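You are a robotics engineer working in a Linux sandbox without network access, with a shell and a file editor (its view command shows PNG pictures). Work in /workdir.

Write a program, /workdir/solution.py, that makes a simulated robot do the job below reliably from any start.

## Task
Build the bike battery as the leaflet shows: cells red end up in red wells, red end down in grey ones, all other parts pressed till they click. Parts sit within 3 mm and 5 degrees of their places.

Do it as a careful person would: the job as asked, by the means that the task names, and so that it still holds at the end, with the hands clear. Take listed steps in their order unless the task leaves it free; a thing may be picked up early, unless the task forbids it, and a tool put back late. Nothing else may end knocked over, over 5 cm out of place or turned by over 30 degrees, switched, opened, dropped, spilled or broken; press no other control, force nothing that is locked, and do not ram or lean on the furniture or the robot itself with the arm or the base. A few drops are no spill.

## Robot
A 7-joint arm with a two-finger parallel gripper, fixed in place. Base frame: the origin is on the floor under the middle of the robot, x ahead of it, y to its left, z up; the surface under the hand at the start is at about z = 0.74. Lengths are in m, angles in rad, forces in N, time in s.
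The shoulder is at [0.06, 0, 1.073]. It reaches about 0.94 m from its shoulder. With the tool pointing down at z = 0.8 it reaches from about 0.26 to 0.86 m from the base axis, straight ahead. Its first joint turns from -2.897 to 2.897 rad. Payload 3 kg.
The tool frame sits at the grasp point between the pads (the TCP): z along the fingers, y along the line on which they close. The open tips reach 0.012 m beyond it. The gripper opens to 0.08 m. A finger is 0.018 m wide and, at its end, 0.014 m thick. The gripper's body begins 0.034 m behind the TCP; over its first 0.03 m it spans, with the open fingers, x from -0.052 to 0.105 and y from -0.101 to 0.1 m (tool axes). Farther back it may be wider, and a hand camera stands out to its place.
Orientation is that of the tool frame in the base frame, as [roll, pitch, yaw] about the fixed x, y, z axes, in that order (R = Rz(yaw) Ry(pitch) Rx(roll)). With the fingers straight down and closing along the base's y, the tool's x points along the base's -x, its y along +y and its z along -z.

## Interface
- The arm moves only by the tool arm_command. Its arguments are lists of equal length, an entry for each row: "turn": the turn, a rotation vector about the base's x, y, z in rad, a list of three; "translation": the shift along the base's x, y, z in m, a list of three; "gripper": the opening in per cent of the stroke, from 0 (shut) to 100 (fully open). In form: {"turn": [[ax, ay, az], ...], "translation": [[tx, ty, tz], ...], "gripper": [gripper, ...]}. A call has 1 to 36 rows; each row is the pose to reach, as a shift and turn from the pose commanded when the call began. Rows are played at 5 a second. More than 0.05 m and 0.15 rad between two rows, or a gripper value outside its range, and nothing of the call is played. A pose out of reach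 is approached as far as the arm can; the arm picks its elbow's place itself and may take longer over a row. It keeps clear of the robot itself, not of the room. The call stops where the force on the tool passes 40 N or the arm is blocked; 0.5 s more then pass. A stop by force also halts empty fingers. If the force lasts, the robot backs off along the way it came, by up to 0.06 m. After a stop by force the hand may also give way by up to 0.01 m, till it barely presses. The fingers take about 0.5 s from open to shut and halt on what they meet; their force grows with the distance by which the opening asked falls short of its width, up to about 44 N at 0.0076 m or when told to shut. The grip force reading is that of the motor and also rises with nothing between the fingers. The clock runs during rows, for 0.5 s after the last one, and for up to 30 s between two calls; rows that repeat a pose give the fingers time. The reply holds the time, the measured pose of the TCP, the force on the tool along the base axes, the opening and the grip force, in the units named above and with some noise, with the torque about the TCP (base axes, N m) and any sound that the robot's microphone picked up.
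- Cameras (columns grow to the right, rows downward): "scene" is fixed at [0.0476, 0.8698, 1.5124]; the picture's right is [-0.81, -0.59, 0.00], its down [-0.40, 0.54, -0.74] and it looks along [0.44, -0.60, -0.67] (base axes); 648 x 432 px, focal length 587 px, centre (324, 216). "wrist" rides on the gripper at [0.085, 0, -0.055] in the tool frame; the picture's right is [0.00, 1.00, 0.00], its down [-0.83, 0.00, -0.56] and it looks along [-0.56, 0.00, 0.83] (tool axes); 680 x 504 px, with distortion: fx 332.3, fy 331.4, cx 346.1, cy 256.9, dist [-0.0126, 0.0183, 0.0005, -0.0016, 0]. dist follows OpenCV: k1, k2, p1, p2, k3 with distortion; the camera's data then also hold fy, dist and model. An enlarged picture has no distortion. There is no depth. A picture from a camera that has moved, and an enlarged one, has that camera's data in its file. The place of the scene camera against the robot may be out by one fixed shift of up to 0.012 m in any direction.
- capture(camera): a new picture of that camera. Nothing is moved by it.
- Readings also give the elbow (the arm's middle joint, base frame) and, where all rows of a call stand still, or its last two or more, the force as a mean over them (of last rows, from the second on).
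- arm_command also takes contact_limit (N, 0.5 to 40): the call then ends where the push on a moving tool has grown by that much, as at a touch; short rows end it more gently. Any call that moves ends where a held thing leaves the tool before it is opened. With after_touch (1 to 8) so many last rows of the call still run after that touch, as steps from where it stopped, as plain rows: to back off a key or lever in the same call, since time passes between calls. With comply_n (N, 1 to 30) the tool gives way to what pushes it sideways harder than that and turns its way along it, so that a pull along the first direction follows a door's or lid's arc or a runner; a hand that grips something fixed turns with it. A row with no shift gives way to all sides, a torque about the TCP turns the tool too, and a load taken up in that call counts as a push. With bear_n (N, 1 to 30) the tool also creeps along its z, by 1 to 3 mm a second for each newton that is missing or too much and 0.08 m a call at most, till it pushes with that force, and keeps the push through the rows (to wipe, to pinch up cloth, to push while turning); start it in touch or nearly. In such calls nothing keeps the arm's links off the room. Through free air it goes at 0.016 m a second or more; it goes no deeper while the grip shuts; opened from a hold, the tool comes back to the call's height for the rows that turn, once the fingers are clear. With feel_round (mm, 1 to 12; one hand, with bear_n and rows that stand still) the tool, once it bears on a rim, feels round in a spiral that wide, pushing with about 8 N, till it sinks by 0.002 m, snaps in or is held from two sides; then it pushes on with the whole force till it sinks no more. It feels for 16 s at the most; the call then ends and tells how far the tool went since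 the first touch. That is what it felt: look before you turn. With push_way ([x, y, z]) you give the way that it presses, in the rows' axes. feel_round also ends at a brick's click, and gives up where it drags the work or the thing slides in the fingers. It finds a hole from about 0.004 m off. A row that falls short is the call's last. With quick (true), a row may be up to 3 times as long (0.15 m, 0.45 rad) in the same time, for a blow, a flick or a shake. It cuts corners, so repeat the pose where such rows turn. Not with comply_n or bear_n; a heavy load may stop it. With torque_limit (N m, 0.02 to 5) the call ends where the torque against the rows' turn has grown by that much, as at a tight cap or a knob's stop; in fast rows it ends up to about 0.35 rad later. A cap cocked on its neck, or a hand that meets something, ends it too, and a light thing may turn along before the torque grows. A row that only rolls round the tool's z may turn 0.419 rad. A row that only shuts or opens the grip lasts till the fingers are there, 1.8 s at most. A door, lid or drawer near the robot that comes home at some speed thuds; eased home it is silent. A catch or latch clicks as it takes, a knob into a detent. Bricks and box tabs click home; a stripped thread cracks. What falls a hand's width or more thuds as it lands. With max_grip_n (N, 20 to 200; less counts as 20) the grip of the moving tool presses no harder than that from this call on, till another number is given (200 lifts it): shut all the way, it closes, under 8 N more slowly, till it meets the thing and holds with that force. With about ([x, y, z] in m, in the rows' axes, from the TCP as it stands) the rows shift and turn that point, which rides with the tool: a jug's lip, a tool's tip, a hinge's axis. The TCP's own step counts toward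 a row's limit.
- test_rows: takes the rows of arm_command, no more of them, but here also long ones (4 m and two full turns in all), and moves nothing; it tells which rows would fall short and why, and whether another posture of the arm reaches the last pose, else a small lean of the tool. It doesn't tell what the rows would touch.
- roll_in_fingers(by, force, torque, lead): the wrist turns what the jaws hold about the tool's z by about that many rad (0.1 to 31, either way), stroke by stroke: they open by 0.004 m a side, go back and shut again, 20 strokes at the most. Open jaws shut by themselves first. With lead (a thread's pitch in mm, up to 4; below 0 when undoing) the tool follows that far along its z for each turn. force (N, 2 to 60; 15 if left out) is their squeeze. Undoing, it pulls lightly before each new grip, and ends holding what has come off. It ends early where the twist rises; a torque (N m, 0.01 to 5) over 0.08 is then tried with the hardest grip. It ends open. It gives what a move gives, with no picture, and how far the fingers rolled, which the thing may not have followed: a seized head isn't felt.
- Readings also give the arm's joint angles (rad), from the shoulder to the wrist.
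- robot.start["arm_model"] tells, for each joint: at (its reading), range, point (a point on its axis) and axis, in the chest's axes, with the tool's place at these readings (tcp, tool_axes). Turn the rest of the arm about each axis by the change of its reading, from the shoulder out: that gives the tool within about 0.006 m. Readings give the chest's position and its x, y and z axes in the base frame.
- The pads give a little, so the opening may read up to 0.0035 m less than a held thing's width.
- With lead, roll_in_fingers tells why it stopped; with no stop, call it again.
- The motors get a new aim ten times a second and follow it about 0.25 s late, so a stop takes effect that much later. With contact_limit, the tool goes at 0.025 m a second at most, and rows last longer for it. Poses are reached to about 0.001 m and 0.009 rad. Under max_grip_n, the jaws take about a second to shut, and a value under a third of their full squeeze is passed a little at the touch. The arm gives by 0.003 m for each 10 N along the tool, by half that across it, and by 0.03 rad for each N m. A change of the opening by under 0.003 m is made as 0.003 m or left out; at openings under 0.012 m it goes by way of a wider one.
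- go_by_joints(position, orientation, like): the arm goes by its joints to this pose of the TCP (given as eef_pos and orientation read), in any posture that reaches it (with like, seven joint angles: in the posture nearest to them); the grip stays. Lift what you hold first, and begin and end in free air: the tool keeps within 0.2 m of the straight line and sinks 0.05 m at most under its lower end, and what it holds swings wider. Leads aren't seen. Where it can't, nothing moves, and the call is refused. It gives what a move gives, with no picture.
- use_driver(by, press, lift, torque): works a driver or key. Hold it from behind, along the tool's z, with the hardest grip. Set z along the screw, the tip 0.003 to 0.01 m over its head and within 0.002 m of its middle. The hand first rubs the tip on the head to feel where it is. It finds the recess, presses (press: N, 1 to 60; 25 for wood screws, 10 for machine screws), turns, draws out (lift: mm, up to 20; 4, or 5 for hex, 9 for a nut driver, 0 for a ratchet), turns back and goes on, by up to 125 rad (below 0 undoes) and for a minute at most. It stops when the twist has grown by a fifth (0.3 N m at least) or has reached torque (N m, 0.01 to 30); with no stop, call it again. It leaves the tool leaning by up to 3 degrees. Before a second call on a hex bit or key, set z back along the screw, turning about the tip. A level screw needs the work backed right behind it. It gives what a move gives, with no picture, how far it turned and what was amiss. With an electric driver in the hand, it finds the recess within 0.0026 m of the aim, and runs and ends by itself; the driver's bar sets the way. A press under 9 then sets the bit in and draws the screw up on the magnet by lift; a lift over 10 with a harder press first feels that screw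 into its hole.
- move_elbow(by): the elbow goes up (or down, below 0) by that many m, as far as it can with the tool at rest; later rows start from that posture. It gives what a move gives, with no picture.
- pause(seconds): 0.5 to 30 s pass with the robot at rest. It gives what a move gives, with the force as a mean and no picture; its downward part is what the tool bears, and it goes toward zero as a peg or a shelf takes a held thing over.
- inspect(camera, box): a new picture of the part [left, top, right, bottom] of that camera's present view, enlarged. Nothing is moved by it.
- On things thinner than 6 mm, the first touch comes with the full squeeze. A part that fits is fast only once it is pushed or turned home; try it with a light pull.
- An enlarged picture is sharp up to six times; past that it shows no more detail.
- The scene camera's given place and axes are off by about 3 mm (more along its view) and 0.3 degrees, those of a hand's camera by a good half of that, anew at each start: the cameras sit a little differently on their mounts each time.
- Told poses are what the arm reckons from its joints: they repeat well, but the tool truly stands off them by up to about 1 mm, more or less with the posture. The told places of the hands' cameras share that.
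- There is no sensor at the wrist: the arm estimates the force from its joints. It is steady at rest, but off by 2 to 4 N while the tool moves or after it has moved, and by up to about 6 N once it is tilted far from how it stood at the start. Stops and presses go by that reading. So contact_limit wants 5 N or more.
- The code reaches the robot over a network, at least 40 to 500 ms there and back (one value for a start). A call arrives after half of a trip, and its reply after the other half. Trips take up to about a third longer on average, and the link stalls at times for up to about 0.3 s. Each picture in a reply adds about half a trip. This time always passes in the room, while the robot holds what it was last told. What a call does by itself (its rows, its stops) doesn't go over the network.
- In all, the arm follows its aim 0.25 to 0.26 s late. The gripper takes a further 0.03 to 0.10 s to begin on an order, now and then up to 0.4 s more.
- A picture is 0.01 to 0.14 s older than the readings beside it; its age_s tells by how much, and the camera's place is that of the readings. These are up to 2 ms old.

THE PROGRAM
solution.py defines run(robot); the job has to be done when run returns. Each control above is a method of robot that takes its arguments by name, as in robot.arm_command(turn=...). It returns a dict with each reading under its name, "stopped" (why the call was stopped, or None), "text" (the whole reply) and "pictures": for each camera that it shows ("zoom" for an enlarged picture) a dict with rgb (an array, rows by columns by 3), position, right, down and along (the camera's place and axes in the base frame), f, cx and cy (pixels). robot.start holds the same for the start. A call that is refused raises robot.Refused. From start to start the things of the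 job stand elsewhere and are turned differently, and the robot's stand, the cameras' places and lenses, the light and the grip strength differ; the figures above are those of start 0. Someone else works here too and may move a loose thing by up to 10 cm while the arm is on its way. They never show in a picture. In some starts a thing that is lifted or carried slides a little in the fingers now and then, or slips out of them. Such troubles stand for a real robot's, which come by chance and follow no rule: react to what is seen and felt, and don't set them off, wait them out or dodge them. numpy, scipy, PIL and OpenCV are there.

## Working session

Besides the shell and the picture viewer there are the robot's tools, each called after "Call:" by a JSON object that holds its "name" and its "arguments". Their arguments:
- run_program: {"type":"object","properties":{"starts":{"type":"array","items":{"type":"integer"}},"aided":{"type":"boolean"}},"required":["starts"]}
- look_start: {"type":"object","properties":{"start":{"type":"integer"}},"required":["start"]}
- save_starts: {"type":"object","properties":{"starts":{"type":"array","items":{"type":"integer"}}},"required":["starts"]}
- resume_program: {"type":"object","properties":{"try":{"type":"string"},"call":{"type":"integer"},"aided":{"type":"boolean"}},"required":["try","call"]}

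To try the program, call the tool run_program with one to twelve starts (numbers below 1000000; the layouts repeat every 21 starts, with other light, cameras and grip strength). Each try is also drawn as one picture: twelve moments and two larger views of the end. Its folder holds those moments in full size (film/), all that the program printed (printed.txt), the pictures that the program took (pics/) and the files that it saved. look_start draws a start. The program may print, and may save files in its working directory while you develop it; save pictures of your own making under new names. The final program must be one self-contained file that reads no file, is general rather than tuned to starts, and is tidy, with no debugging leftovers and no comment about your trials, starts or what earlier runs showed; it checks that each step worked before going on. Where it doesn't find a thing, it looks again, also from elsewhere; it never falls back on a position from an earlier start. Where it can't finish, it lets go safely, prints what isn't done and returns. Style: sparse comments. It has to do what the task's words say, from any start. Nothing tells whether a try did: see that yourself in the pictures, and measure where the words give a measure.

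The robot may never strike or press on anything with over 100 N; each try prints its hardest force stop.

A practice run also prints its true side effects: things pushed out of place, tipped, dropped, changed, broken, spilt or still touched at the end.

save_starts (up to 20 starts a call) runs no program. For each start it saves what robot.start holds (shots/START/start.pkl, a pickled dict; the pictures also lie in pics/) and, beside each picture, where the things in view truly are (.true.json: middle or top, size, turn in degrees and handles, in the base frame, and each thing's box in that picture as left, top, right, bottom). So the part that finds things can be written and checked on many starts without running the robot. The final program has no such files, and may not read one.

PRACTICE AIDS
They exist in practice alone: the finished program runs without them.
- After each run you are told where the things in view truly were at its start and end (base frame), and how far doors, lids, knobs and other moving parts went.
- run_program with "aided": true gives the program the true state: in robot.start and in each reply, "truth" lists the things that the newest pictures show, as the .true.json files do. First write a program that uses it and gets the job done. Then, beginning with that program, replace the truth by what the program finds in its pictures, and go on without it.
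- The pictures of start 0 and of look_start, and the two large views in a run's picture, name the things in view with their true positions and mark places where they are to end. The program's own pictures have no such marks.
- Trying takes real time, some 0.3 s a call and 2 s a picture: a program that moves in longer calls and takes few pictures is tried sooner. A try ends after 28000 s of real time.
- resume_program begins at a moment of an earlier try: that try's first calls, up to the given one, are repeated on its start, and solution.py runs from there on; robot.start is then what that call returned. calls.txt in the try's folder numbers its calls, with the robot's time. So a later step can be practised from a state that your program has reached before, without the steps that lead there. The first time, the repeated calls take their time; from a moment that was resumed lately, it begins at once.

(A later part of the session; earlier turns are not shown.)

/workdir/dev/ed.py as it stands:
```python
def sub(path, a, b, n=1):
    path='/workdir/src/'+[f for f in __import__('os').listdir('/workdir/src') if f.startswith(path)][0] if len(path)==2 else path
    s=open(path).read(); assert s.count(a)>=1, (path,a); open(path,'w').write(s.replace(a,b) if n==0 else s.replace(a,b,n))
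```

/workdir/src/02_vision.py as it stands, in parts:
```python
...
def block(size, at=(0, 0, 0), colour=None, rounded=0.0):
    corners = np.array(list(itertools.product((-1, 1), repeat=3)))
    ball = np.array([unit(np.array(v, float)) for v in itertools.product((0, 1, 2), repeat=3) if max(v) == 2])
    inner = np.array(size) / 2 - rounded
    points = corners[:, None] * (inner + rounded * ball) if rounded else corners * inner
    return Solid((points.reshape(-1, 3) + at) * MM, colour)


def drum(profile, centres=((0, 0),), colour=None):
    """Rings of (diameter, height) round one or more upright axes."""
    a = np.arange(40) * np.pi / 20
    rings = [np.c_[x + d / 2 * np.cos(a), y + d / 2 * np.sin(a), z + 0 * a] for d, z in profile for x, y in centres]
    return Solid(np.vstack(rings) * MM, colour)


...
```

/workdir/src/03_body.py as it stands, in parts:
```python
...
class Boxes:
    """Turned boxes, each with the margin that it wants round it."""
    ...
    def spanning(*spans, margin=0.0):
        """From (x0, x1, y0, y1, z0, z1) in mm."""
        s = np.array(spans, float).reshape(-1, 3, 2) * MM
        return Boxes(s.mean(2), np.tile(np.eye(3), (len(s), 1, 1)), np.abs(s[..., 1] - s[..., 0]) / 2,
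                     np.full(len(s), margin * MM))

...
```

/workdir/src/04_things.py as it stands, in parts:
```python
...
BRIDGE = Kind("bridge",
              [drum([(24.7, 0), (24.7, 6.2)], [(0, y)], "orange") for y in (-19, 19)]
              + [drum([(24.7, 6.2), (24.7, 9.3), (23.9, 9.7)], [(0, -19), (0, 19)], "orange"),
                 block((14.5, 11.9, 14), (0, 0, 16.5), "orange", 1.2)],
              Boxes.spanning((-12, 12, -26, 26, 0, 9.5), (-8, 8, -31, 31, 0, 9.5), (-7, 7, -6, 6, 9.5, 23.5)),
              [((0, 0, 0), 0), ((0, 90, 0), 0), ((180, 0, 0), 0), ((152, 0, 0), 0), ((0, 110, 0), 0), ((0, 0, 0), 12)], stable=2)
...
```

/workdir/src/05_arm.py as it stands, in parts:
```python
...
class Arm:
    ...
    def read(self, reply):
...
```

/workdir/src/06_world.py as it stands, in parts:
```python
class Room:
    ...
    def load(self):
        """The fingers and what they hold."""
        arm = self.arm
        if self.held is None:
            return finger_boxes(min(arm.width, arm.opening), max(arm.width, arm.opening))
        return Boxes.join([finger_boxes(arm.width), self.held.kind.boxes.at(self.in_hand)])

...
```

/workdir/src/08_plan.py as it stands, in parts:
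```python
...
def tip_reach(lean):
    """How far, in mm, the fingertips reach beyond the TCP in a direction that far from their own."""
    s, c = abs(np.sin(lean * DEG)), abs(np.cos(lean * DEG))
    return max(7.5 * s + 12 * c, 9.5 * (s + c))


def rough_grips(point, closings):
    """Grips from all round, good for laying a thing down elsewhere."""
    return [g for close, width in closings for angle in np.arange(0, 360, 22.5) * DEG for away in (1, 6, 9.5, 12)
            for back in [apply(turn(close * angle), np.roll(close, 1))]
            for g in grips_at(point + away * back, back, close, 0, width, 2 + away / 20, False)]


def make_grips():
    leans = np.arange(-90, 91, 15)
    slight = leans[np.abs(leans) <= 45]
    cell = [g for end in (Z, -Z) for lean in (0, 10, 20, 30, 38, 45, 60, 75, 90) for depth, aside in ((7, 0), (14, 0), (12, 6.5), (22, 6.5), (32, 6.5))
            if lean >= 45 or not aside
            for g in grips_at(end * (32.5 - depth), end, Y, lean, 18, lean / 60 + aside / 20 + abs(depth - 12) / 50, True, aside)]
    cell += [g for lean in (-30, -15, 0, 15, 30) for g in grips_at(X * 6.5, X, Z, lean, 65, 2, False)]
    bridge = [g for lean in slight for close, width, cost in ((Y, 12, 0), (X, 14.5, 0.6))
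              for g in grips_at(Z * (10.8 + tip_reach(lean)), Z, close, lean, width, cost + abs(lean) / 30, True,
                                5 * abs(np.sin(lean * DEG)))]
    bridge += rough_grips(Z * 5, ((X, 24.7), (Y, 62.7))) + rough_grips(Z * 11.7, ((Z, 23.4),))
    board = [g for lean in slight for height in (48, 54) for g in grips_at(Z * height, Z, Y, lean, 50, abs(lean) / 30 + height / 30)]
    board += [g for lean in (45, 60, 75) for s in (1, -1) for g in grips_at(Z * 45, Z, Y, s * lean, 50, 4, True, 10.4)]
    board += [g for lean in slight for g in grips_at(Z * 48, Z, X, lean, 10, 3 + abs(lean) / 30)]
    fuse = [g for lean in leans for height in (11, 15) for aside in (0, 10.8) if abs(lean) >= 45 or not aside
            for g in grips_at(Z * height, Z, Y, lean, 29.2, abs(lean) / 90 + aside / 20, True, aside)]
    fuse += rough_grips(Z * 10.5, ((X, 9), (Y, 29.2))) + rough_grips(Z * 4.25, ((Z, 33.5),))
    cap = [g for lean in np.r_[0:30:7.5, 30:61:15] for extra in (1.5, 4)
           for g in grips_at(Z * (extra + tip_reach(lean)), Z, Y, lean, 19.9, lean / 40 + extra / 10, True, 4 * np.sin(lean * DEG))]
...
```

```bash
cd /workdir; cat dev/x_dbg.py dev/x1.py dev/ed.py build.sh dev/p1.py; ls dev runs
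```

```text
import pickle, time, os, re
np.set_printoptions(precision=2, suppress=True, linewidth=220)
KINDS={k.name:k for k in (CASE,CELL,BRIDGE,BOARD,FUSE,CAP,COVER,TRAY,STAND,LEAFLET)}
DBG={'job':None,'calls':0,'verbose':True}
def d6(A,B):
    return np.r_[(A[:3,3]-B[:3,3])/MM, turn_of(A@inv(B))/DEG]
def record(tag,thing,view):
    job=DBG['job']; r=job.room
    v={k:x for k,x in vars(view).items() if k not in('rgb','scores','hidden')}
    v['png']=cv2.imencode('.png',(view.rgb*255).round().astype(np.uint8))[1]
    with open('fits.pkl','ab') as f:
        pickle.dump(dict(tag=tag,n=DBG['calls'],view=v,index=r.things.index(thing),things=[(t.kind.name,{k:x for k,x in vars(t).items() if k!='kind'}) for t in r.things],
            in_hand=r.in_hand,gripped=job.eyes.gripped,case=job.eyes.case,table=r.table,edges=r.edges),f)
def note(tag,*a):
    job=DBG['job']; n=DBG['calls']
    if tag in('wide','close','hand','case'): record(tag,a[0],a[4])
    if tag in('wide','close'): print(f'  [{n}] {tag} {a[0].kind.name} moved {d6(a[1],a[0].T)} share {a[2]:.2f} like {a[3]:.2f}')
    elif tag=='hand':
        print(f'  [{n}] hand moved {d6(a[1],job.eyes.gripped)} share {a[2]:.2f} like {a[3]:.2f}')
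    elif tag=='case': print(f'  [{n}] case {d6(a[1],job.eyes.case)} share {a[2]:.2f}')
    elif tag=='plan':
        f=lambda h:f't{np.degrees(np.arccos(-h.tool[2,2].clip(-1,1))):.0f}o{(h.opening-h.grip.width)/2/MM:.0f}'
        print(f'[{n}] t={job.arm.reply["time"]:.0f} PLAN {a[0]} {a[1]:.1f} w{a[2].grip.width/MM:.0f} {f(a[2])}>{f(a[3])} home={a[3].home} from {apply(inv(job.eyes.case),a[2].T[:3,3])/MM}')
    else: print(f'  [{n}]',tag,*a)
class Proxy:
    def __init__(s,r): s.r=r; s.start=r.start; s.Refused=r.Refused; s.last=None
    def __getattr__(s,name):
        f=getattr(s.r,name)
        def g(**k):
            DBG['calls']+=1
            r=f(**k)
            if 'eef_pos' in r:
                extra=[l for l in r['text'].split('\n') if not re.match(r'(time|eef_pos|orientation|wrist_force|torque|gripper_width|gripper_force|joint angles|elbow|chest|mean force|mean torque|joints allow)',l) and l.strip()]
                opts={a:b for a,b in k.items() if a not in('turn','translation','gripper','position','orientation','like')}
                if extra or r['stopped'] or (opts and 'contact_limit' not in opts) or name!='arm_command':
                    job=DBG['job']; p=np.array(r['eef_pos'])
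                    if job.eyes.case is not None: p=apply(inv(job.eyes.case),p)
                    print(f'    [{DBG["calls"]}] {name} {opts} at {p/MM} F {np.array(r["wrist_force"])} w {r["gripper_width"]/MM:.1f} | {" ".join(extra).replace("the force on the tool changed by as much as was asked; the commanded pose now lies on the","touch")[:260]}')
            return r
        return g
def checkpoint(job):
    a,r=job.arm,job.room
    st=dict(kin=vars(a.kin),arm={k:v for k,v in vars(a).items() if k not in('robot','kin','reply','lens')},lens={k:v for k,v in vars(a.lens).items() if k!='rgb'},
        room={k:v for k,v in vars(r).items() if k in('table','edges','surface','in_hand')},walls=[vars(w) for w in r.walls],
        things=[(t.kind.name,{k:v for k,v in vars(t).items() if k!='kind'}) for t in r.things],held=r.things.index(r.held) if r.held else None,
        eyes={k:v for k,v in vars(job.eyes).items() if k not in('room','arm')},hands={k:v for k,v in vars(job.hands).items() if isinstance(v,(int,float,np.ndarray))},
        filled=[r.things.index(p.thing) if p.thing else None for s in job.steps for p in s],calls=DBG['calls'])
    pickle.dump(st,open(f'ck{DBG["calls"]}.pkl','wb'))
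def restore(robot,path):
    st=pickle.load(open(path,'rb')); job=Job.__new__(Job); a=Arm.__new__(Arm); a.kin=Kinematics.__new__(Kinematics); vars(a.kin).update(st['kin']); vars(a).update(st['arm'])
    a.lens=View.__new__(View); vars(a.lens).update(st['lens']); a.robot=Proxy(robot); a.reply={'time':0}
    job.arm=a; r=job.room=Room(a); vars(r).update(st['room']); r.walls=[Boxes(**w) for w in st['walls']]
    for n,v in st['things']:
        t=Thing(KINDS[n],None); vars(t).update(v); r.things.append(t)
    r.held=None if st['held'] is None else r.things[st['held']]
    job.planner=Planner(r); job.eyes=Eyes(r); vars(job.eyes).update(st['eyes']); job.hands=Hands(r,job.eyes,job.planner); vars(job.hands).update(st['hands'])
    job.steps=places(job.eyes.case)
    for p,k in zip(sum(job.steps,[]),st['filled']): p.thing=None if k is None else r.things[k]
    DBG['job']=job; DBG['calls']=st['calls']
    return job
def fresh(robot):
    job=DBG['job']=Job(Proxy(robot))
    job.eyes.begin(); job.steps=places(job.eyes.case)
    print('case',job.eyes.case[:3,3]/MM,d6(job.arm.correction,np.eye(4)),len(job.room.things))
    return job
def run(robot):
    import io,contextlib,traceback
    log=open('log.txt','w',buffering=1); job=None
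    with contextlib.redirect_stdout(log):
        try:
            job=fresh(robot); job.work(); checkpoint(job)
        except Exception:
            traceback.print_exc(file=log)
    L=open('log.txt').read().split('\n')
    print('\n'.join(l[:130] for l in L if re.search('Setback|Error|Trouble|stranger|slide|felt|again|drag',l) and 'raise' not in l)[-900:])
    print('END',job and sum(p.thing is not None for s in job.steps for p in s))
def sub(path, a, b, n=1):
    path='/workdir/src/'+[f for f in __import__('os').listdir('/workdir/src') if f.startswith(path)][0] if len(path)==2 else path
    s=open(path).read(); assert s.count(a)>=1, (path,a); open(path,'w').write(s.replace(a,b) if n==0 else s.replace(a,b,n))
#!/bin/sh
cd /workdir && cat src/0*.py "$@" > solution.py && python -m py_compile solution.py
exec(open('/workdir/dev/common.py').read())
class FakeArm:
    def __init__(s,st): s.kin=Kinematics(st); s.width=s.opening=0.08
def mkroom(s):
    B,C,things,mask,origin=world(s)
    room=Room(FakeArm(pickle.load(open(f'/workdir/shots/{s}/start.pkl','rb'))))
    room.table=B[2,3]; room.things=things
    ij=cv2.convexHull(np.argwhere(mask)[:,::-1].astype(np.int32))[:,0]
    room.set_top(apply(origin,np.c_[ij*0.003,0*ij[:,0]]))
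    room.walls=[Boxes.spanning((530,700,-900,900,-100,1200),margin=10).at(B)]
    return B,room
def desc(h):
    z=h.tool[:3,2]; return f't{np.degrees(np.arccos(-z[2])):.0f}o{(h.opening-h.grip.width)/2/MM:.0f}'
def say(m,t): return f'({m[0]:.1f} w{m[1].grip.width/MM:.0f} {desc(m[1])}>{desc(m[2])}'+(' askew' if not t.kind.round and apart(m[1].T,t.T)[1]%np.pi>0.1 and apart(m[1].T,t.T)[1]<3 else '')+(' tray' if not m[2].home and t.kind is FUSE and m[2].T[2,3]>0.76 else '')+')'
if __name__=='__main__':
  for s in map(int,sys.argv[1:]):
    B,room=mkroom(s); P=Planner(room); t0=time.time(); line=f'{s}:'; PL=places(B); worst=0
    for place in sum(PL,[]):
        kind=place.kind; G=place.T
        ts=[t for t in room.things if t.kind is kind and not t.placed]
        ts.sort(key=lambda t:(-round(t.T[2,2]*G[2,2]) if kind is CELL else 0,np.linalg.norm(t.middle()-P.kin.shoulder)))
        t=ts[0]; line+=' '+kind.name[-3:]
        for hop in range(7):
            t1=time.time(); m=P.move(t,place); u=t
            if not np.isfinite(m[0]):
                bl=P.blockers(t,place)
                if bl:
                    u=bl[0]; line+=f'<{len(bl)}{u.kind.name}'; m=P.move(u,[p for p in sum(PL,[]) if p.kind is u.kind][0],park=True)
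                if not np.isfinite(m[0]) and u.kind is COVER:
                    m=P.drag(u); line+='DRAG'
                    if m[1]: line+=f'{apply(inv(B),apply(m[2].T,COVER.middle))-apply(inv(B),u.middle())}{apart(m[1].T,m[2].T)[1]/DEG:.0f}'
                if not np.isfinite(m[0]): line+='!FAIL'; break
            worst=max(worst,time.time()-t1)
            if kind in(CELL,BRIDGE) and m[0]<2.5: line+=f'{m[0]:.1f}'
            else: line+=say(m,u)
            u.T=m[2].T
            if m[2].home: break
        t.T=G; t.placed=True
    print(line.replace(' ell',' ').replace(' dge',' b'),f'{time.time()-t0:.0f}s {worst:.0f}s',flush=True)
dev:
c0.py
c1.py
cal0.pkl
cal1.pkl
cal10.pkl
cal11.pkl
cal12.pkl
cal13.pkl
cal14.pkl
cal15.pkl
cal16.pkl
cal17.pkl
cal18.pkl
cal19.pkl
cal2.pkl
cal3.pkl
cal4.pkl
cal5.pkl
cal6.pkl
cal7.pkl
cal8.pkl
cal9.pkl
common.py
d1.py
d2.py
d3.py
ed.py
g1.pkl
g1.py
g2.py
g3.py
g4.py
g5.py
g6.py
g7.py
geo.py
hand.py
k0.py
k1.py
lib0.py
map.py
old_find.py
p1.py
p2.py
p3.py
p4.py
r1.py
rec.py
s1.py
s2.py
s3.py
s4.py
s5.py
show.py
tile.py
tune.py
world0.pkl
world1.pkl
world10.pkl
world11.pkl
world12.pkl
world13.pkl
world14.pkl
world15.pkl
world16.pkl
world17.pkl
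world18.pkl
world19.pkl
world2.pkl
world3.pkl
world4.pkl
world5.pkl
world6.pkl
world7.pkl
world8.pkl
world9.pkl
x1.py
x2.py
x3.py
x_cal.py
x_dbg.py
x_survey.py

runs:
002_start0
003_start0
004_start0
005_start0
006_start0
007_start1
008_start0
008_start1
008_start2
008_start3
008_start4
008_start5
008_start6
008_start7
008_start8
008_start9
009_start10
009_start11
009_start12
009_start13
009_start14
009_start15
009_start16
009_start17
009_start18
009_start19
010_start0
011_start0
012_start0
013_start0
013_start2
014_start1
014_start3
014_start4
014_start5
014_start8
014_start9
```

```bash
cd /workdir; cat dev/tune.py; cat dev/rec.py dev/show.py; grep -n "cap" -A14 runs/014_start4/log.txt | sed -n 1,80p | cut -c1-250
```

```text
exec(open('/workdir/dev/rec.py').read())
def tune(model,p,R,iters=4,reach=1.0,n=None):
    p=np.array(p,float)
    for o in R: o.T0=o.T=o.view.hand@o.eyes.gripped if o.tag=='hand' else o.thing.T; o.oth=o.eyes.others(o.thing)
    for it in range(iters):
        S=model(p); dS=[model(p+0.05*np.eye(len(p))[k]) for k in range(len(p))]
        H=np.eye(len(p))*1.; g=np.zeros(len(p)); sh=[]; re=reach*(2.5 if it==0 else 1.5 if it==1 else 1)
        for o in R:
            o.T,s=fit([o.view],S,o.T0,(.0005,.0005,.0003,.002,.002,.01),np.array([2,1.2,.8,.6])*MM,o.oth); sh.append(s)
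            m=measure(o.view,S,o.T,o.oth,re*MM)
            if m is None: continue
            pts,n,pos,w,sc=m
            _,_,piece=outline(o.view,S,o.T,o.oth,max(2.5,0.5*MM/sc))
            def sup(S,T): 
                out=np.zeros(len(pts))
                for k,so in enumerate(S):
                    if (piece==k).any(): out[piece==k]=(n[piece==k]@o.view.project(apply(T,so.points)).T).max(1)
                return out*sc/MM
            s0=sup(S,o.T); r=s0-pos*sc/MM
            J=np.stack([(sup(d,o.T)-s0)/0.05 for d in dS],1)
            Jp=np.stack([(sup(S,nudged(o.T,np.eye(6)[k]*(MM if k<3 else DEG)*.05))-s0)/.05 for k in range(6)],1)
            w=w/(1+(r/(re/2.5))**2)**2; w*=20/(w.sum()+1)
            P=np.eye(6)*(0.15/0.4)**2; x0=d6(o.T,o.T0)
            Hp=(Jp.T*w)@Jp+P; C=(J.T*w)@Jp
            H+=(J.T*w)@J-C@np.linalg.solve(Hp,C.T); g+=(J.T*w)@r-C@np.linalg.solve(Hp,(Jp.T*w)@r+P@x0)
        p=p-np.linalg.solve(H,g); print(p,np.mean(sh).round(3))
    return p
import glob,sys,pickle,time
for f in sorted(glob.glob('/workdir/src/0*.py')): exec(open(f).read())
np.set_printoptions(precision=2, suppress=True, linewidth=220)
sys.path.insert(0,'/workdir/dev'); from tile import tile
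KINDS={k.name:k for k in (CASE,CELL,BRIDGE,BOARD,FUSE,CAP,COVER,TRAY,STAND,LEAFLET)}
def d6(A,B): return np.r_[(A[:3,3]-B[:3,3])/MM, turn_of(A@inv(B))/DEG]
class NS: pass
def records(run,tags=None,kinds=None,ns=None):
    with open(f'/workdir/runs/{run}/fits.pkl','rb') as f:
        while True:
            try: r=pickle.load(f)
            except EOFError: return
            if tags and r['tag'] not in tags or kinds and r['things'][r['index']][0] not in kinds or ns and r['n'] not in ns: continue
            v=View.__new__(View); vars(v).update(r['view']); v.rgb=cv2.imdecode(v.png,1)/np.float32(255); v.scores={}; v.hidden=[(finger_solids(v.width),v.hand)]
            room=Room.__new__(Room); room.things=[]; room.table=r['table']; room.edges=r['edges']; room.in_hand=r['in_hand']; room.arm=None; room.walls=[]
            for n,x in r['things']:
                t=Thing(KINDS[n],None); vars(t).update(x); room.things.append(t)
            o=NS(); o.view=v; o.room=room; o.thing=room.things[r['index']]; room.held=o.thing if r['tag'] in('hand','case') else None
            o.eyes=Eyes(room); o.eyes.case=r['case']; o.eyes.gripped=r['gripped']; o.n=r['n']; o.tag=r['tag']; o.run=run
            yield o
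def draw(view,items,label='',gamma=0.8,scale=1):
    im=(view.rgb[...,::-1]**gamma*255).astype(np.uint8).copy()
    im=cv2.resize(im,None,fx=scale,fy=scale,interpolation=cv2.INTER_CUBIC)
    for solids,T,col in items:
        p,_,_=outline(view,solids,T,(),5)
        for u in view.project(apply(T,p)): cv2.circle(im,tuple(((u+0.5)*scale-0.5).round().astype(int)),1,col,-1)
    cv2.putText(im,label,(4,20),0,0.7,(255,0,255),2)
    return im
NOTES=[]
def note(*a): NOTES.append(a)
exec(open('/workdir/dev/rec.py').read())
ims=[]
for a in sys.argv[2:]:
    run,ns=a.split(':'); run=run if '_' in run else run.replace('.','_start').zfill(3)
    for o in records(run,None,None,[int(n) for n in ns.split(',')]):
        NOTES.clear(); k=o.thing.kind
        try:
            if o.tag=='hand': T0=o.view.hand@o.eyes.gripped; o.eyes.in_hand(o.view); T=o.view.hand@o.room.in_hand; S=k.solids
            elif o.tag=='case': T0=o.eyes.case; o.eyes.case_in(o.view); T=NOTES[-1][2]; S=LANDMARKS
            else: T0=o.thing.T; S=k.solids; o.eyes.confirm(o.view,o.thing,(6,4,3,2) if o.tag=='wide' else (3,2,1.2,.8)); T=o.thing.T
        except Trouble: T=NOTES[-1][2]
        ims.append(draw(o.view,[(S,T0,(255,0,255)),(S,T,(0,255,0))],f'{run[:3]}.{run[9:]} {o.n} {o.tag}'))
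c=int(sys.argv[1]); w=min(680,1800//c); tile(ims,c,size=(w,w*504//680))
208:[421] t=600 PLAN the socket cap 1.1 w20 t23o8>t23o8 home=True from [145.5  -11.23   0.  ]
209:  [423] wide socket cap moved [-0.51 -0.55 -0.01  0.    0.    0.  ] share 1.00 like 1.00
210-  [423] stranger False
211-Setback: something has been moved.
212-    [432] go_by_joints {} at [-118.33 -400.24  359.89] F [ 0.  -0.7  0.7] w 80.0 | 
213:[442] t=637 PLAN the socket cap 1.2 w20 t23o8>t23o8 home=True from [145.46 -11.46   0.  ]
214:  [445] wide socket cap moved [-0.23 -0.15 -0.    0.    0.    0.  ] share 1.00 like 1.00
215:  [447] close socket cap moved [-0.03 -0.11  0.01  0.    0.    0.  ] share 1.00 like 1.00
216-  [450] grip 16.9 10.3
217-  [452] hand moved [-0.2   0.01  0.4  -0.   -0.08  0.  ] share 0.94 like 1.00
218-  [454] hand moved [ 0.14 -0.05  0.29  0.    0.    0.  ] share 0.82 like 0.12
219-  [455] case [ 0.34 -0.28  0.5   0.    0.   -0.04] share 0.70
220-    [458] arm_command {'contact_limit': 7} at [ 0.92 92.77 30.49] F [-1.7  1.8  1.2] w 19.1 | stopped in row 7: touch row's line, as far along as the tool got
221-  [458] touch [ 0.55  0.38  1.49 -0.06 -0.01  0.34] [-1.7  1.8  1.2]
222-  [459] press 1.3925102174332542 [-3.73 -0.05  8.89] 0
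223-  [460] press 1.2925102174332652 [-3.5   0.07 13.44] 0
224-  [461] press 1.1925102174332762 [-4.78 -1.22 18.47] 0
225-  [462] press -0.4074897825667696 [-4.51 -0.7  22.99] 0
226-  [463] press -0.4074897825667696 [-3.54 -0.96 27.91] 0
227-  [464] press -0.5074897825667586 [-5.01 -2.46 33.18] 0
228-    [465] arm_command {} at [ 1.22 93.77 28.79] F [-4.4 -0.7  8. ] w 19.1 | stops so far: 1, the hardest at 51 N stopped in row 2: the force on the tool passed its limit at 51 N (the readings are from after the stop); the commanded pose is now th
229-    [466] arm_command {} at [ 1.32 93.77 28.69] F [-3.6 -0.3  7.1] w 19.1 | stops so far: 1, the hardest at 51 N
--
252:Setback: the socket cap did not click.
253-    [482] arm_command {} at [  0.02  90.07 133.89] F [-0.5  1.1 -0.4] w 0.0 | stops so far: 2, the hardest at 51 N
254-    [483] arm_command {} at [-118.16  400.76  360.99] F [ 0.1 -1.6  1.1] w 80.0 | stops so far: 2, the hardest at 51 N
255-    [485] arm_command {} at [-118.12  140.26  360.09] F [-1.4  0.1  0.1] w 80.0 | stops so far: 2, the hardest at 51 N
256-    [487] arm_command {} at [-118.17 -139.34  360.79] F [ 0.  -0.4  0.9] w 80.0 | stops so far: 2, the hardest at 51 N
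257-    [488] go_by_joints {} at [-118.07 -139.64  360.19] F [-0.7 -0.7  0.9] w 80.0 | stops so far: 2, the hardest at 51 N
258-    [490] arm_command {} at [-118.83 -400.24  359.79] F [-0.4  0.4  0.4] w 80.0 | stops so far: 2, the hardest at 51 N
259-    [492] arm_command {} at [  51.72 -353.58  347.19] F [-0.7  1.   0.6] w 80.0 | stops so far: 2, the hardest at 51 N
260-    [493] arm_command {} at [  77.91 -333.16  340.09] F [-0.9  0.2  1. ] w 80.0 | stops so far: 2, the hardest at 51 N
261-    [494] go_by_joints {} at [  77.61 -333.26  340.19] F [-1.5  2.1  2.1] w 80.0 | stops so far: 2, the hardest at 51 N
262-    [496] arm_command {} at [ 39.99 -93.99 339.59] F [-0.5  0.9  1.1] w 80.0 | stops so far: 2, the hardest at 51 N
263-    [498] arm_command {} at [ 40.32  93.71 339.59] F [ 0.6 -1.2  0.8] w 80.0 | stops so far: 2, the hardest at 51 N
264-    [500] arm_command {} at [ 76.49 343.44 341.99] F [-0.2 -1.5  1. ] w 80.0 | stops so far: 2, the hardest at 51 N
265:[501] t=729 PLAN the socket cap 1.9 w20 t23o8>t23o8 home=True from [ 0.86 91.26 12.  ]
266-    [502] arm_command {} at [ -0.1  109.77 104.19] F [-0.6  1.8  1.2] w 35.9 | stops so far: 2, the hardest at 51 N
267:  [503] wide socket cap moved [ 0.05  1.11  1.03 -0.24  0.11  0.07] share 0.70 like 1.00
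268-    [504] arm_command {} at [ -0.3  111.27  70.29] F [-0.3  1.3  1.1] w 35.9 | stops so far: 2, the hardest at 51 N
269:  [505] close socket cap moved [ 0.18 -1.15  2.66  0.12 -0.15  0.18] share 0.69 like 0.97
270-    [506] arm_command {} at [  0.11 104.17  57.29] F [-1.1  0.9  1.7] w 35.9 | stops so far: 2, the hardest at 51 N
271-    [507] arm_command {'contact_limit': 9} at [ 0.82 92.77 31.39] F [0.3 1.3 1.7] w 35.9 | stops so far: 2, the hardest at 51 N
272-    [508] arm_command {} at [ 0.92 92.47 31.49] F [0.1 1.7 2.1] w 19.2 | stops so far: 2, the hardest at 51 N
273-  [508] grip 19.2 28.8
274-    [509] arm_command {} at [ 1.02 92.27 76.69] F [-0.6  1.6 -0.5] w 19.2 | stops so far: 2, the hardest at 51 N
275-  [510] hand moved [ 0.04 -0.08  0.21  0.   -0.01  0.  ] share 0.50 like 0.95
276-    [511] arm_command {} at [-0.18 92.57 54.19] F [-0.9  0.8  1.4] w 19.2 | stops so far: 2, the hardest at 51 N
277-  [512] hand moved [ 0.09 -0.09  0.17  0.01  0.01  0.  ] share 0.86 like 0.11
278-  [513] case [ 0.74  0.34  0.48  0.    0.   -0.06] share 0.71
279-    [514] arm_command {} at [ 0.52 93.17 45.19] F [-1.7  0.8  1.6] w 19.2 | stops so far: 2, the hardest at 51 N
280-    [515] arm_command {} at [ 1.42 92.37 45.59] F [-2.1  1.1  1.6] w 19.2 | stops so far: 2, the hardest at 51 N
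281-    [516] arm_command {} at [ 0.82 93.17 45.29] F [-2.   0.8  1.6] w 19.2 | stops so far: 2, the hardest at 51 N
282-    [517] arm_command {'contact_limit': 7} at [ 1.02 92.67 31.49] F [-1.6  1.6  2.8] w 19.2 | stops so far: 2, the hardest at 51 N stopped in row 7: touch row's line, as far along as the tool got
283-  [517] touch [ 0.22 -0.04  2.09 -0.02 -0.1  -0.28] [-1.6  1.6  2.8]
```

```bash
cd /workdir; ls shots/4 shots/4/pics 2>/dev/null; python -c "
import json,glob
for f in glob.glob('shots/4/**/*.true.json',recursive=True)[:1]:
    d=json.load(open(f))
    for t in (d if isinstance(d,list) else d.get('things',d)): print(str(t)[:300])
"
```

```text
shots/4:
pics
start.pkl

shots/4/pics:
000_scene.json
000_scene.png
000_scene.true.json
000_wrist.json
000_wrist.png
000_wrist.true.json
{'name': 'battery cell', 'centre': [0.439, 0.616, 0.772], 'size': [0.018, 0.018, 0.065], 'yaw': -25.0, 'tilt': 0, 'foot_top_z': [0.74, 0.805], 'box': [603, 155, 684, 203]}
{'name': 'battery cell', 'centre': [0.692, 0.632, 0.772], 'size': [0.018, 0.018, 0.065], 'yaw': 51.0, 'tilt': 0, 'foot_top_z': [0.74, 0.805], 'box': [534, 344, 575, 395]}
{'name': 'battery cell', 'centre': [0.439, 0.511, 0.776], 'size': [0.018, 0.018, 0.065], 'yaw': -48.0, 'tilt': 180, 'foot_top_z': [0.744, 0.809], 'box': [498, 163, 546, 207]}
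{'name': 'battery cell', 'centre': [0.48, 0.485, 0.776], 'size': [0.018, 0.018, 0.065], 'yaw': -11.0, 'tilt': 180, 'foot_top_z': [0.744, 0.809], 'box': [460, 206, 499, 250]}
{'name': 'battery cell', 'centre': [0.414, 0.47, 0.776], 'size': [0.018, 0.018, 0.065], 'yaw': 26.0, 'tilt': 0, 'foot_top_z': [0.744, 0.809], 'box': [457, 132, 502, 175]}
{'name': 'battery cell', 'centre': [0.454, 0.444, 0.776], 'size': [0.018, 0.018, 0.065], 'yaw': 63.0, 'tilt': 180, 'foot_top_z': [0.744, 0.809], 'box': [420, 180, 456, 224]}
{'name': 'battery cell', 'centre': [0.388, 0.43, 0.776], 'size': [0.018, 0.018, 0.065], 'yaw': 100.0, 'tilt': 180, 'foot_top_z': [0.744, 0.809], 'box': [411, 97, 451, 138]}
{'name': 'battery cell', 'centre': [0.428, 0.404, 0.776], 'size': [0.018, 0.018, 0.065], 'yaw': 137.0, 'tilt': 0, 'foot_top_z': [0.744, 0.809], 'box': [376, 150, 407, 193]}
{'name': 'battery cell', 'centre': [0.367, 0.242, 0.772], 'size': [0.018, 0.018, 0.065], 'yaw': 119.0, 'tilt': 0, 'foot_top_z': [0.74, 0.805], 'box': [136, 64, 201, 104]}
{'name': 'battery cell', 'centre': [0.403, 0.363, 0.776], 'size': [0.018, 0.018, 0.065], 'yaw': -149.0, 'tilt': 180, 'foot_top_z': [0.744, 0.809], 'box': [326, 117, 353, 160]}
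{'name': 'cell bridge', 'centre': [0.371, -0.276, 0.751], 'size': [0.024, 0.062, 0.023], 'yaw': 140.0, 'tilt': 0, 'foot_top_z': [0.74, 0.763]}
{'name': 'cell bridge', 'centre': [0.361, 0.077, 0.751], 'size': [0.024, 0.062, 0.023], 'yaw': 119.0, 'tilt': 0, 'foot_top_z': [0.74, 0.763], 'box': [-9, 73, 16, 109]}
{'name': 'cell bridge', 'centre': [0.45, -0.112, 0.751], 'size': [0.024, 0.062, 0.023], 'yaw': 130.0, 'tilt': 0, 'foot_top_z': [0.74, 0.763]}
{'name': 'cell bridge', 'centre': [0.676, -0.242, 0.751], 'size': [0.024, 0.062, 0.023], 'yaw': 21.0, 'tilt': 0, 'foot_top_z': [0.74, 0.763]}
{'name': 'cell bridge', 'centre': [0.403, -0.014, 0.751], 'size': [0.024, 0.062, 0.023], 'yaw': 98.0, 'tilt': 0, 'foot_top_z': [0.74, 0.763]}
{'name': 'control board', 'centre': [0.592, -0.025, 0.776], 'size': [0.01, 0.05, 0.056], 'yaw': -54.0, 'tilt': 0, 'foot_top_z': [0.748, 0.804], 'box': [-7, 302, 21, 338]}
```

```bash
cd /workdir; python - <<'E'
exec(open('dev/ed.py').read())
sub('04','''              [drum([(24.7, 0), (24.7, 6.2)], [(0, y)], "orange") for y in (-19, 19)]
              + [drum([(24.7, 6.2), (24.7, 9.3), (23.9, 9.7)], [(0, -19), (0, 19)], "orange"),
                 block((14.5, 11.9, 14), (0, 0, 16.5), "orange", 1.2)],
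              Boxes.spanning((-12, 12, -26, 26, 0, 9.5), (-8, 8, -31, 31, 0, 9.5), (-7, 7, -6, 6, 9.5, 23.5)),''',
'''              [drum([(24.4, 0), (24.4, 6.2)], [(0, y)], "orange") for y in (-19, 19)]
              + [drum([(24.4, 6.2), (24.4, 9.9), (23.6, 10.3)], [(0, -19), (0, 19)], "orange"),
                 block((17.6, 11.9, 14), (0, 0, 16.05), "orange", 1.2)],
              Boxes.spanning((-12, 12, -26, 26, 0, 10), (-8, 8, -31, 31, 0, 10), (-9, 9, -6, 6, 10, 23.1)),''')
sub('08','((Y, 12, 0), (X, 14.5, 0.6))','((Y, 12, 0), (X, 18, 0.6))')
sub('08','Z * (10.8 + tip_reach(lean))','Z * (11.4 + tip_reach(lean))')
sub('08','rough_grips(Z * 5, ((X, 24.7), (Y, 62.7))) + rough_grips(Z * 11.7, ((Z, 23.4),))','rough_grips(Z * 5, ((X, 24.4), (Y, 62.4))) + rough_grips(Z * 11.5, ((Z, 23.1),))')
E
python -c "
import json,glob
for f in glob.glob('shots/4/**/000_scene.true.json',recursive=True)[:1]:
    d=json.load(open(f))
    for t in (d if isinstance(d,list) else d.get('things',d)):
        if 'cell' not in t['name']: print(str(t)[:500])
"
for s in 013_start0 013_start2 014_start1 014_start8 014_start9; do echo == $s; f=runs/$s/log.txt; [ -f $f ] || f=runs/$s/printed.txt; awk '/PLAN the socket cap/{p=1} /PLAN the cover/{p=0} p' $f | grep -v "stops so far: [0-9], the hardest at [0-9]* N$" | cut -c1-210 | head -60; done
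```

```text
{'name': 'control board', 'centre': [0.592, -0.025, 0.776], 'size': [0.01, 0.05, 0.056], 'yaw': -54.0, 'tilt': 0, 'foot_top_z': [0.748, 0.804], 'box': [376, 200, 384, 231]}
== 013_start0
[413] t=755 PLAN the socket cap 1.2 w20 t23o8>t23o8 home=True from [-129.96 -114.33    0.  ]
  [416] wide socket cap moved [-0.36  0.13  0.    0.    0.    0.  ] share 1.00 like 1.00
  [418] close socket cap moved [-0.01 -0.23  0.    0.    0.    0.  ] share 1.00 like 1.00
  [423] grip 17.0 9.6
  [425] hand moved [-0.62  0.26  0.53 -0.07 -1.66  0.  ] share 0.81 like 1.00
  [427] hand moved [-0.13  0.26  0.39 -0.08 -0.52 -0.01] share 0.46 like 0.12
  [427] case [0. 0. 0. 0. 0. 0.] share 0.00
    [431] arm_command {'contact_limit': 7} at [ 0.64 92.72 32.93] F [ 0.9 -1.2  1.4] w 19.0 | stopped in row 7: touch row's line, as far along as the tool got
  [431] touch [ 0.69  0.18  3.1  -0.11  0.16  0.12] [ 0.9 -1.2  1.4]
  [432] press 3.0006932769166577 [ 0.79 -1.74  5.97] 0
  [433] press 2.9006932769166687 [-0.26 -2.73 11.26] 0
  [434] press 3.0006932769166577 [-2.18 -4.24 16.24] 0
    [435] arm_command {} at [ 0.74 92.72 30.53] F [-1.5 -1.3 19.1] w 19.0 | heard: snap
  [435] press 0.7006932769166889 [-1.88 -1.56 18.77] 1
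[438] t=806 PLAN drag 5.1 w34 t20o2>t20o2 home=False from [235.28 294.67  35.95]
  [440] wide cover moved [ 0.    0.09  0.    0.    0.   -0.04] share 0.66 like 0.77
  [442] close cover moved [0.19 0.04 0.   0.   0.   0.01] share 0.64 like 0.78
    [444] arm_command {'contact_limit': 5} at [198.72 320.76  86.63] F [-0.7  1.2  1.6] w 36.0 | stopped in row 10: touch row's line, as far along as the tool got
    [445] arm_command {'bear_n': 5, 'push_way': [0, 0, -1]} at [182.82 313.57  86.93] F [4.2 3.9 5.2] w 36.0 | 
  [447] wide cover moved [ -6.02 -14.61   0.    -0.    -0.   -18.05] share 0.84 like 0.84
== 013_start2
[421] t=653 PLAN the socket cap 1.3 w20 t23o8>t23o8 home=True from [123.22 107.94   0.  ]
    [424] go_by_joints {} at [104.44 104.21 103.88] F [-0.2  0.6 -2.2] w 36.1 | 
  [425] wide socket cap moved [0.19 1.12 0.   0.   0.   0.  ] share 0.90 like 0.96
  [427] close socket cap moved [-0.33 -0.12  0.    0.    0.    0.  ] share 0.93 like 0.99
  [430] grip 17.3 9.0
  [432] hand moved [-0.71 -0.    0.08  0.01 -2.26  0.  ] share 1.00 like 0.48
    [434] go_by_joints {} at [-0.23 92.3  54.98] F [-0.6  0.9 -1.3] w 19.1 | 
  [435] hand moved [ 0.97 -0.02 -0.48  0.    1.63  0.01] share 0.50 like 0.44
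  [435] case [0. 0. 0. 0. 0. 0.] share 0.00
    [437] arm_command {'contact_limit': 7} at [-0.3  92.66 38.38] F [-0.1  1.4 -0.6] w 19.1 | stopped in row 5: touch row's line, as far along as the tool got
  [437] touch [-0.03  0.41  8.4   0.08 -0.08 -0.35] [-0.1  1.4 -0.6]
  [440] hand moved [ 1.    0.   -0.5  -0.    1.61 -0.01] share 0.50 like 0.44
  [440] case [0. 0. 0. 0. 0. 0.] share 0.00
    [444] arm_command {'contact_limit': 7} at [ 0.55 92.8  38.78] F [ 0.3  1.  -1.5] w 19.1 | stopped in row 5: touch row's line, as far along as the tool got
  [444] touch [ 0.67 -0.09  8.8  -0.   -0.16 -0.19] [ 0.3  1.  -1.5]
    [445] arm_command {'bear_n': 10, 'feel_round': 4, 'push_way': [0, 0, -1]} at [-1.08 91.88 31.38] F [-0.6 -1.7 -0.4] w 18.9 | the tool went since the first touch: [-0.0016, 0.0003, -0.0074] heard: snap stopp
    [446] arm_command {'contact_limit': 7} at [-1.08 91.88 31.38] F [-1.  -1.3 -0.1] w 18.9 | stopped in row 2: touch row's line, as far along as the tool got
  [446] felt [-1.13  0.41  1.4   0.04  0.04  0.08] [-1.  -1.3 -0.1]
== 014_start1
[435] t=655 PLAN the socket cap 1.1 w20 t23o8>t23o8 home=True from [ 249.74 -344.2     0.  ]
  [437] wide socket cap moved [ 0.28 -0.05 -0.01  0.    0.    0.  ] share 1.00 like 0.98
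  [439] close socket cap moved [-0.12  0.25  0.02  0.    0.    0.  ] share 0.85 like 1.00
  [444] grip 17.8 9.6
  [446] hand moved [-0.28  0.3   0.19 -0.03 -0.1  -0.01] share 0.76 like 0.85
    [449] go_by_joints {} at [ 0.24 92.17 53.27] F [-0.6  0.9 -0.2] w 19.2 | 
  [450] hand moved [ 0.01 -0.07  0.04  0.   -0.    0.  ] share 0.95 like 1.00
  [451] case [-0.2  -0.5   0.34  0.    0.    0.  ] share 0.84
    [455] arm_command {'contact_limit': 7} at [ 0.03 91.87 31.27] F [-1.9 -0.2  1.8] w 19.2 | stopped in row 7: touch row's line, as far along as the tool got
  [455] touch [ 0.25 -0.07  2.15  0.17 -0.22 -0.18] [-1.9 -0.2  1.8]
  [456] press 2.0508741035276694 [-3.34 -1.07  8.18] 0
  [457] press 1.9508741035276804 [-3.76 -1.01 12.72] 0
  [458] press 1.8508741035276914 [-5.68 -2.07 18.  ] 0
  [459] press 1.4508741035277355 [-4.52 -2.88 24.02] 0
    [460] arm_command {} at [ 0.04 92.97 29.07] F [-0.8  0.1  2.6] w 19.6 | stops so far: 1, the hardest at 40 N stopped in row 2: the force on the tool passed its limit at 40 N (the readings are from after the
  [461] seated [ 0.35  1.03 -0.05  0.57 -0.11  0.35] [-0.72  0.33  1.58]
    [467] arm_command {'contact_limit': 7} at [ 0.53 91.57 47.17] F [-3.3  1.6  3. ] w 0.0 | stops so far: 1, the hardest at 40 N stopped in row 10: touch row's line, as far along as the tool got
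  [468] press 2.936917753170179 [-3.03  1.56  6.97] 0
  [469] press 2.736917753170201 [-4.1   1.64 11.7 ] 0
  [470] press 2.036917753170167 [-5.35  0.76 15.51] 0
  [471] press 2.036917753170167 [-6.19 -0.38 21.59] 0
  [472] press 2.036917753170167 [-6.66 -0.41 27.65] 0
  [473] press 1.936917753170178 [-6.61 -0.44 32.14] 0
    [474] arm_command {} at [ 1.04 93.77 46.87] F [-2.7  0.5  7. ] w 0.0 | stops so far: 2, the hardest at 48 N stopped in row 2: the force on the tool passed its limit at 48 N (the readings are from after the 
Setback: the socket cap did not click.
[495] t=748 PLAN the socket cap 1.4 w20 t30o8>t30o8 home=True from [ 0.8  90.65 12.  ]
  [497] wide socket cap moved [-0.62  1.51 -1.21  1.84  0.58  0.06] share 0.88 like 1.00
  [499] close socket cap moved [ 0.29 -1.27  4.16 -1.01  0.59  0.03] share 0.81 like 0.97
  [504] grip 19.599999999999998 19.2
  [506] hand moved [ 0.15 -0.01 -0.1  -0.    0.07 -0.  ] share 0.73 like 0.98
  [508] hand moved [ 0.1  -0.02 -0.08 -0.    0.05 -0.  ] share 0.65 like 0.93
  [509] case [ 0.32  0.03  0.2   0.    0.   -0.03] share 0.82
    [513] arm_command {'contact_limit': 7} at [ 0.34 92.77 30.67] F [-0.8  0.4  1.9] w 19.6 | stops so far: 2, the hardest at 48 N stopped in row 7: touch row's line, as far along as the tool got
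  [513] touch [ 0.03 -0.19  1.99  0.01  0.04 -0.17] [-0.8  0.4  1.9]
  [514] press 1.8932029197018556 [-1.44 -0.4   7.8 ] 0
  [515] press 1.6932029197018776 [-1.94 -0.52 12.7 ] 0
  [516] press 1.5932029197017776 [-3.6  -1.71 17.99] 0
  [517] press 0.39320291970179877 [-2.81 -2.48 22.75] 1
  [518] seated [ 0.43  0.31  0.39  0.13  0.09 -0.37] [-1.3  0.   3.1]
== 014_start8
[434] t=639 PLAN the socket cap 1.1 w20 t23o8>t23o8 home=True from [177.15 -19.5    0.  ]
  [436] wide socket cap moved [ 0.67  0.41 -0.03  0.    0.    0.  ] share 0.83 like 0.96
  [438] close socket cap moved [-0.19  0.12  0.02  0.    0.    0.  ] share 1.00 like 1.00
  [443] grip 17.8 9.0
  [445] hand moved [-0.36 -0.04  0.07  0.   -0.11  0.  ] share 0.98 like 1.00
  [448] hand moved [-0.07  0.12 -0.06 -0.01 -0.03 -0.  ] share 0.98 like 1.00
  [449] case [ 0.29 -0.44  0.35  0.    0.   -0.02] share 0.82
    [453] arm_command {'contact_limit': 7} at [-0.18 92.41 30.33] F [ 0.7 -0.7  1.5] w 19.2 | stopped in row 7: touch row's line, as far along as the tool got
  [453] touch [-0.26 -0.04  1.67  0.02  0.03  0.42] [ 0.7 -0.7  1.5]
  [454] press 1.5731046656022345 [ 0.06 -2.51  7.28] 0
  [455] press 1.5731046656022345 [ 0.16 -2.55 11.17] 0
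  [456] press 1.4731046656022455 [-0.44 -4.34 15.54] 0
  [457] press 0.6731046656022226 [-0.35 -4.03 19.11] 0
  [458] press 0.5731046656022336 [ 0.42 -3.22 22.14] 0
  [459] press 0.4731046656022446 [-0.47 -5.85 28.97] 0
  [460] press 0.4731046656022446 [ 0.06 -5.   32.51] 0
    [461] arm_command {} at [ 1.24 93.54 29.33] F [ 1.  -2.6  2.3] w 19.2 | stops so far: 1, the hardest at 50 N stopped in row 2: the force on the tool passed its limit at 50 N (the readings are from after the
  [462] seated [0.04 1.76 0.57 0.29 0.08 0.48] [ 0.45 -3.3   4.49]
    [468] arm_command {'contact_limit': 7} at [ 0.46 91.63 47.43] F [ 0.4 -0.9  1.4] w 0.0 | stops so far: 1, the hardest at 50 N stopped in row 10: touch row's line, as far along as the tool got
  [469] press 3.1945538804766276 [-0.19 -0.42  5.85] 0
  [470] press 2.9945538804765386 [ 0.05 -1.6   9.89] 0
  [471] press 2.2945538804766157 [-1.54 -2.1  13.79] 0
  [472] press 2.1945538804766267 [-2.08 -3.14 18.17] 0
  [473] press 2.1945538804766267 [-0.9  -4.07 23.87] 0
  [474] press 2.0945538804766377 [-1.29 -5.8  27.96] 0
  [475] press 2.0945538804766377 [-1.44 -6.14 33.35] 0
    [476] arm_command {} at [ 2.01 92.62 46.23] F [ 0.4 -1.7  5.6] w 0.4 | heard: snap stops so far: 2, the hardest at 50 N stopped in row 2: the force on the tool passed its limit at 46 N (the readings are fro
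== 014_start9
[439] t=677 PLAN the socket cap 1.1 w20 t23o8>t23o8 home=True from [ 148.86 -401.21    0.  ]
    [441] go_by_joints {} at [ 132.97 -391.77  137.93] F [ 0.3  0.9 -0.3] w 36.1 | 
  [442] wide socket cap moved [-0.02  0.06 -0.02  0.    0.    0.  ] share 1.00 like 0.99
  [444] close socket cap moved [ 0.2   0.05 -0.01  0.    0.    0.  ] share 0.94 like 0.98
  [449] grip 16.9 9.5
  [451] hand moved [-0.22 -0.11  0.34  0.01 -0.08  0.  ] share 0.90 like 1.00
  [453] hand moved [ 0.11 -0.01  0.24  0.    0.   -0.  ] share 0.95 like 1.00
  [454] case [ 0.12 -0.76  0.32  0.    0.    0.03] share 0.80
    [458] arm_command {'contact_limit': 7} at [-0.45 92.81 36.23] F [-1.   0.2  0.9] w 19.2 | stopped in row 5: touch row's line, as far along as the tool got
  [458] touch [-0.49  0.64  7.17 -0.16 -0.16  0.14] [-1.   0.2  0.9]
    [459] arm_command {'bear_n': 10, 'feel_round': 4, 'push_way': [0, 0, -1]} at [-0.6  91.68 29.43] F [-2.3  1.   1. ] w 19.2 | the tool went since the first touch: [0.0005, -0.001, -0.001] heard: snap stopped
    [460] arm_command {'contact_limit': 7} at [-0.52 91.75 29.43] F [-2.7  0.9  1.1] w 19.2 | stopped in row 2: touch row's line, as far along as the tool got
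  [460] felt [ 0.21 -0.16  0.37  0.59  0.22 -0.15] [-2.7  0.9  1.1]
  [461] seated [ 0.21 -0.16  0.37  0.59  0.22 -0.15] [-2.57  1.11  0.56]
```

```bash
cd /workdir; python dev/show.py 3 014.4:445,447,454,455,503,505; ls v
```

```text
a.png
b.png
o1.txt
o2.txt
s00.png
s01.png
s02.png
s03.png
s04.png
s05.png
s06.png
s07.png
s08.png
s09.png
s10.png
s11.png
s12.png
s13.png
s14.png
s15.png
s16.png
s17.png
s18.png
s19.png
sc0.png
sc12.png
sc18.png
sc6.png
wr0.png
wr12.png
wr18.png
wr6.png
```

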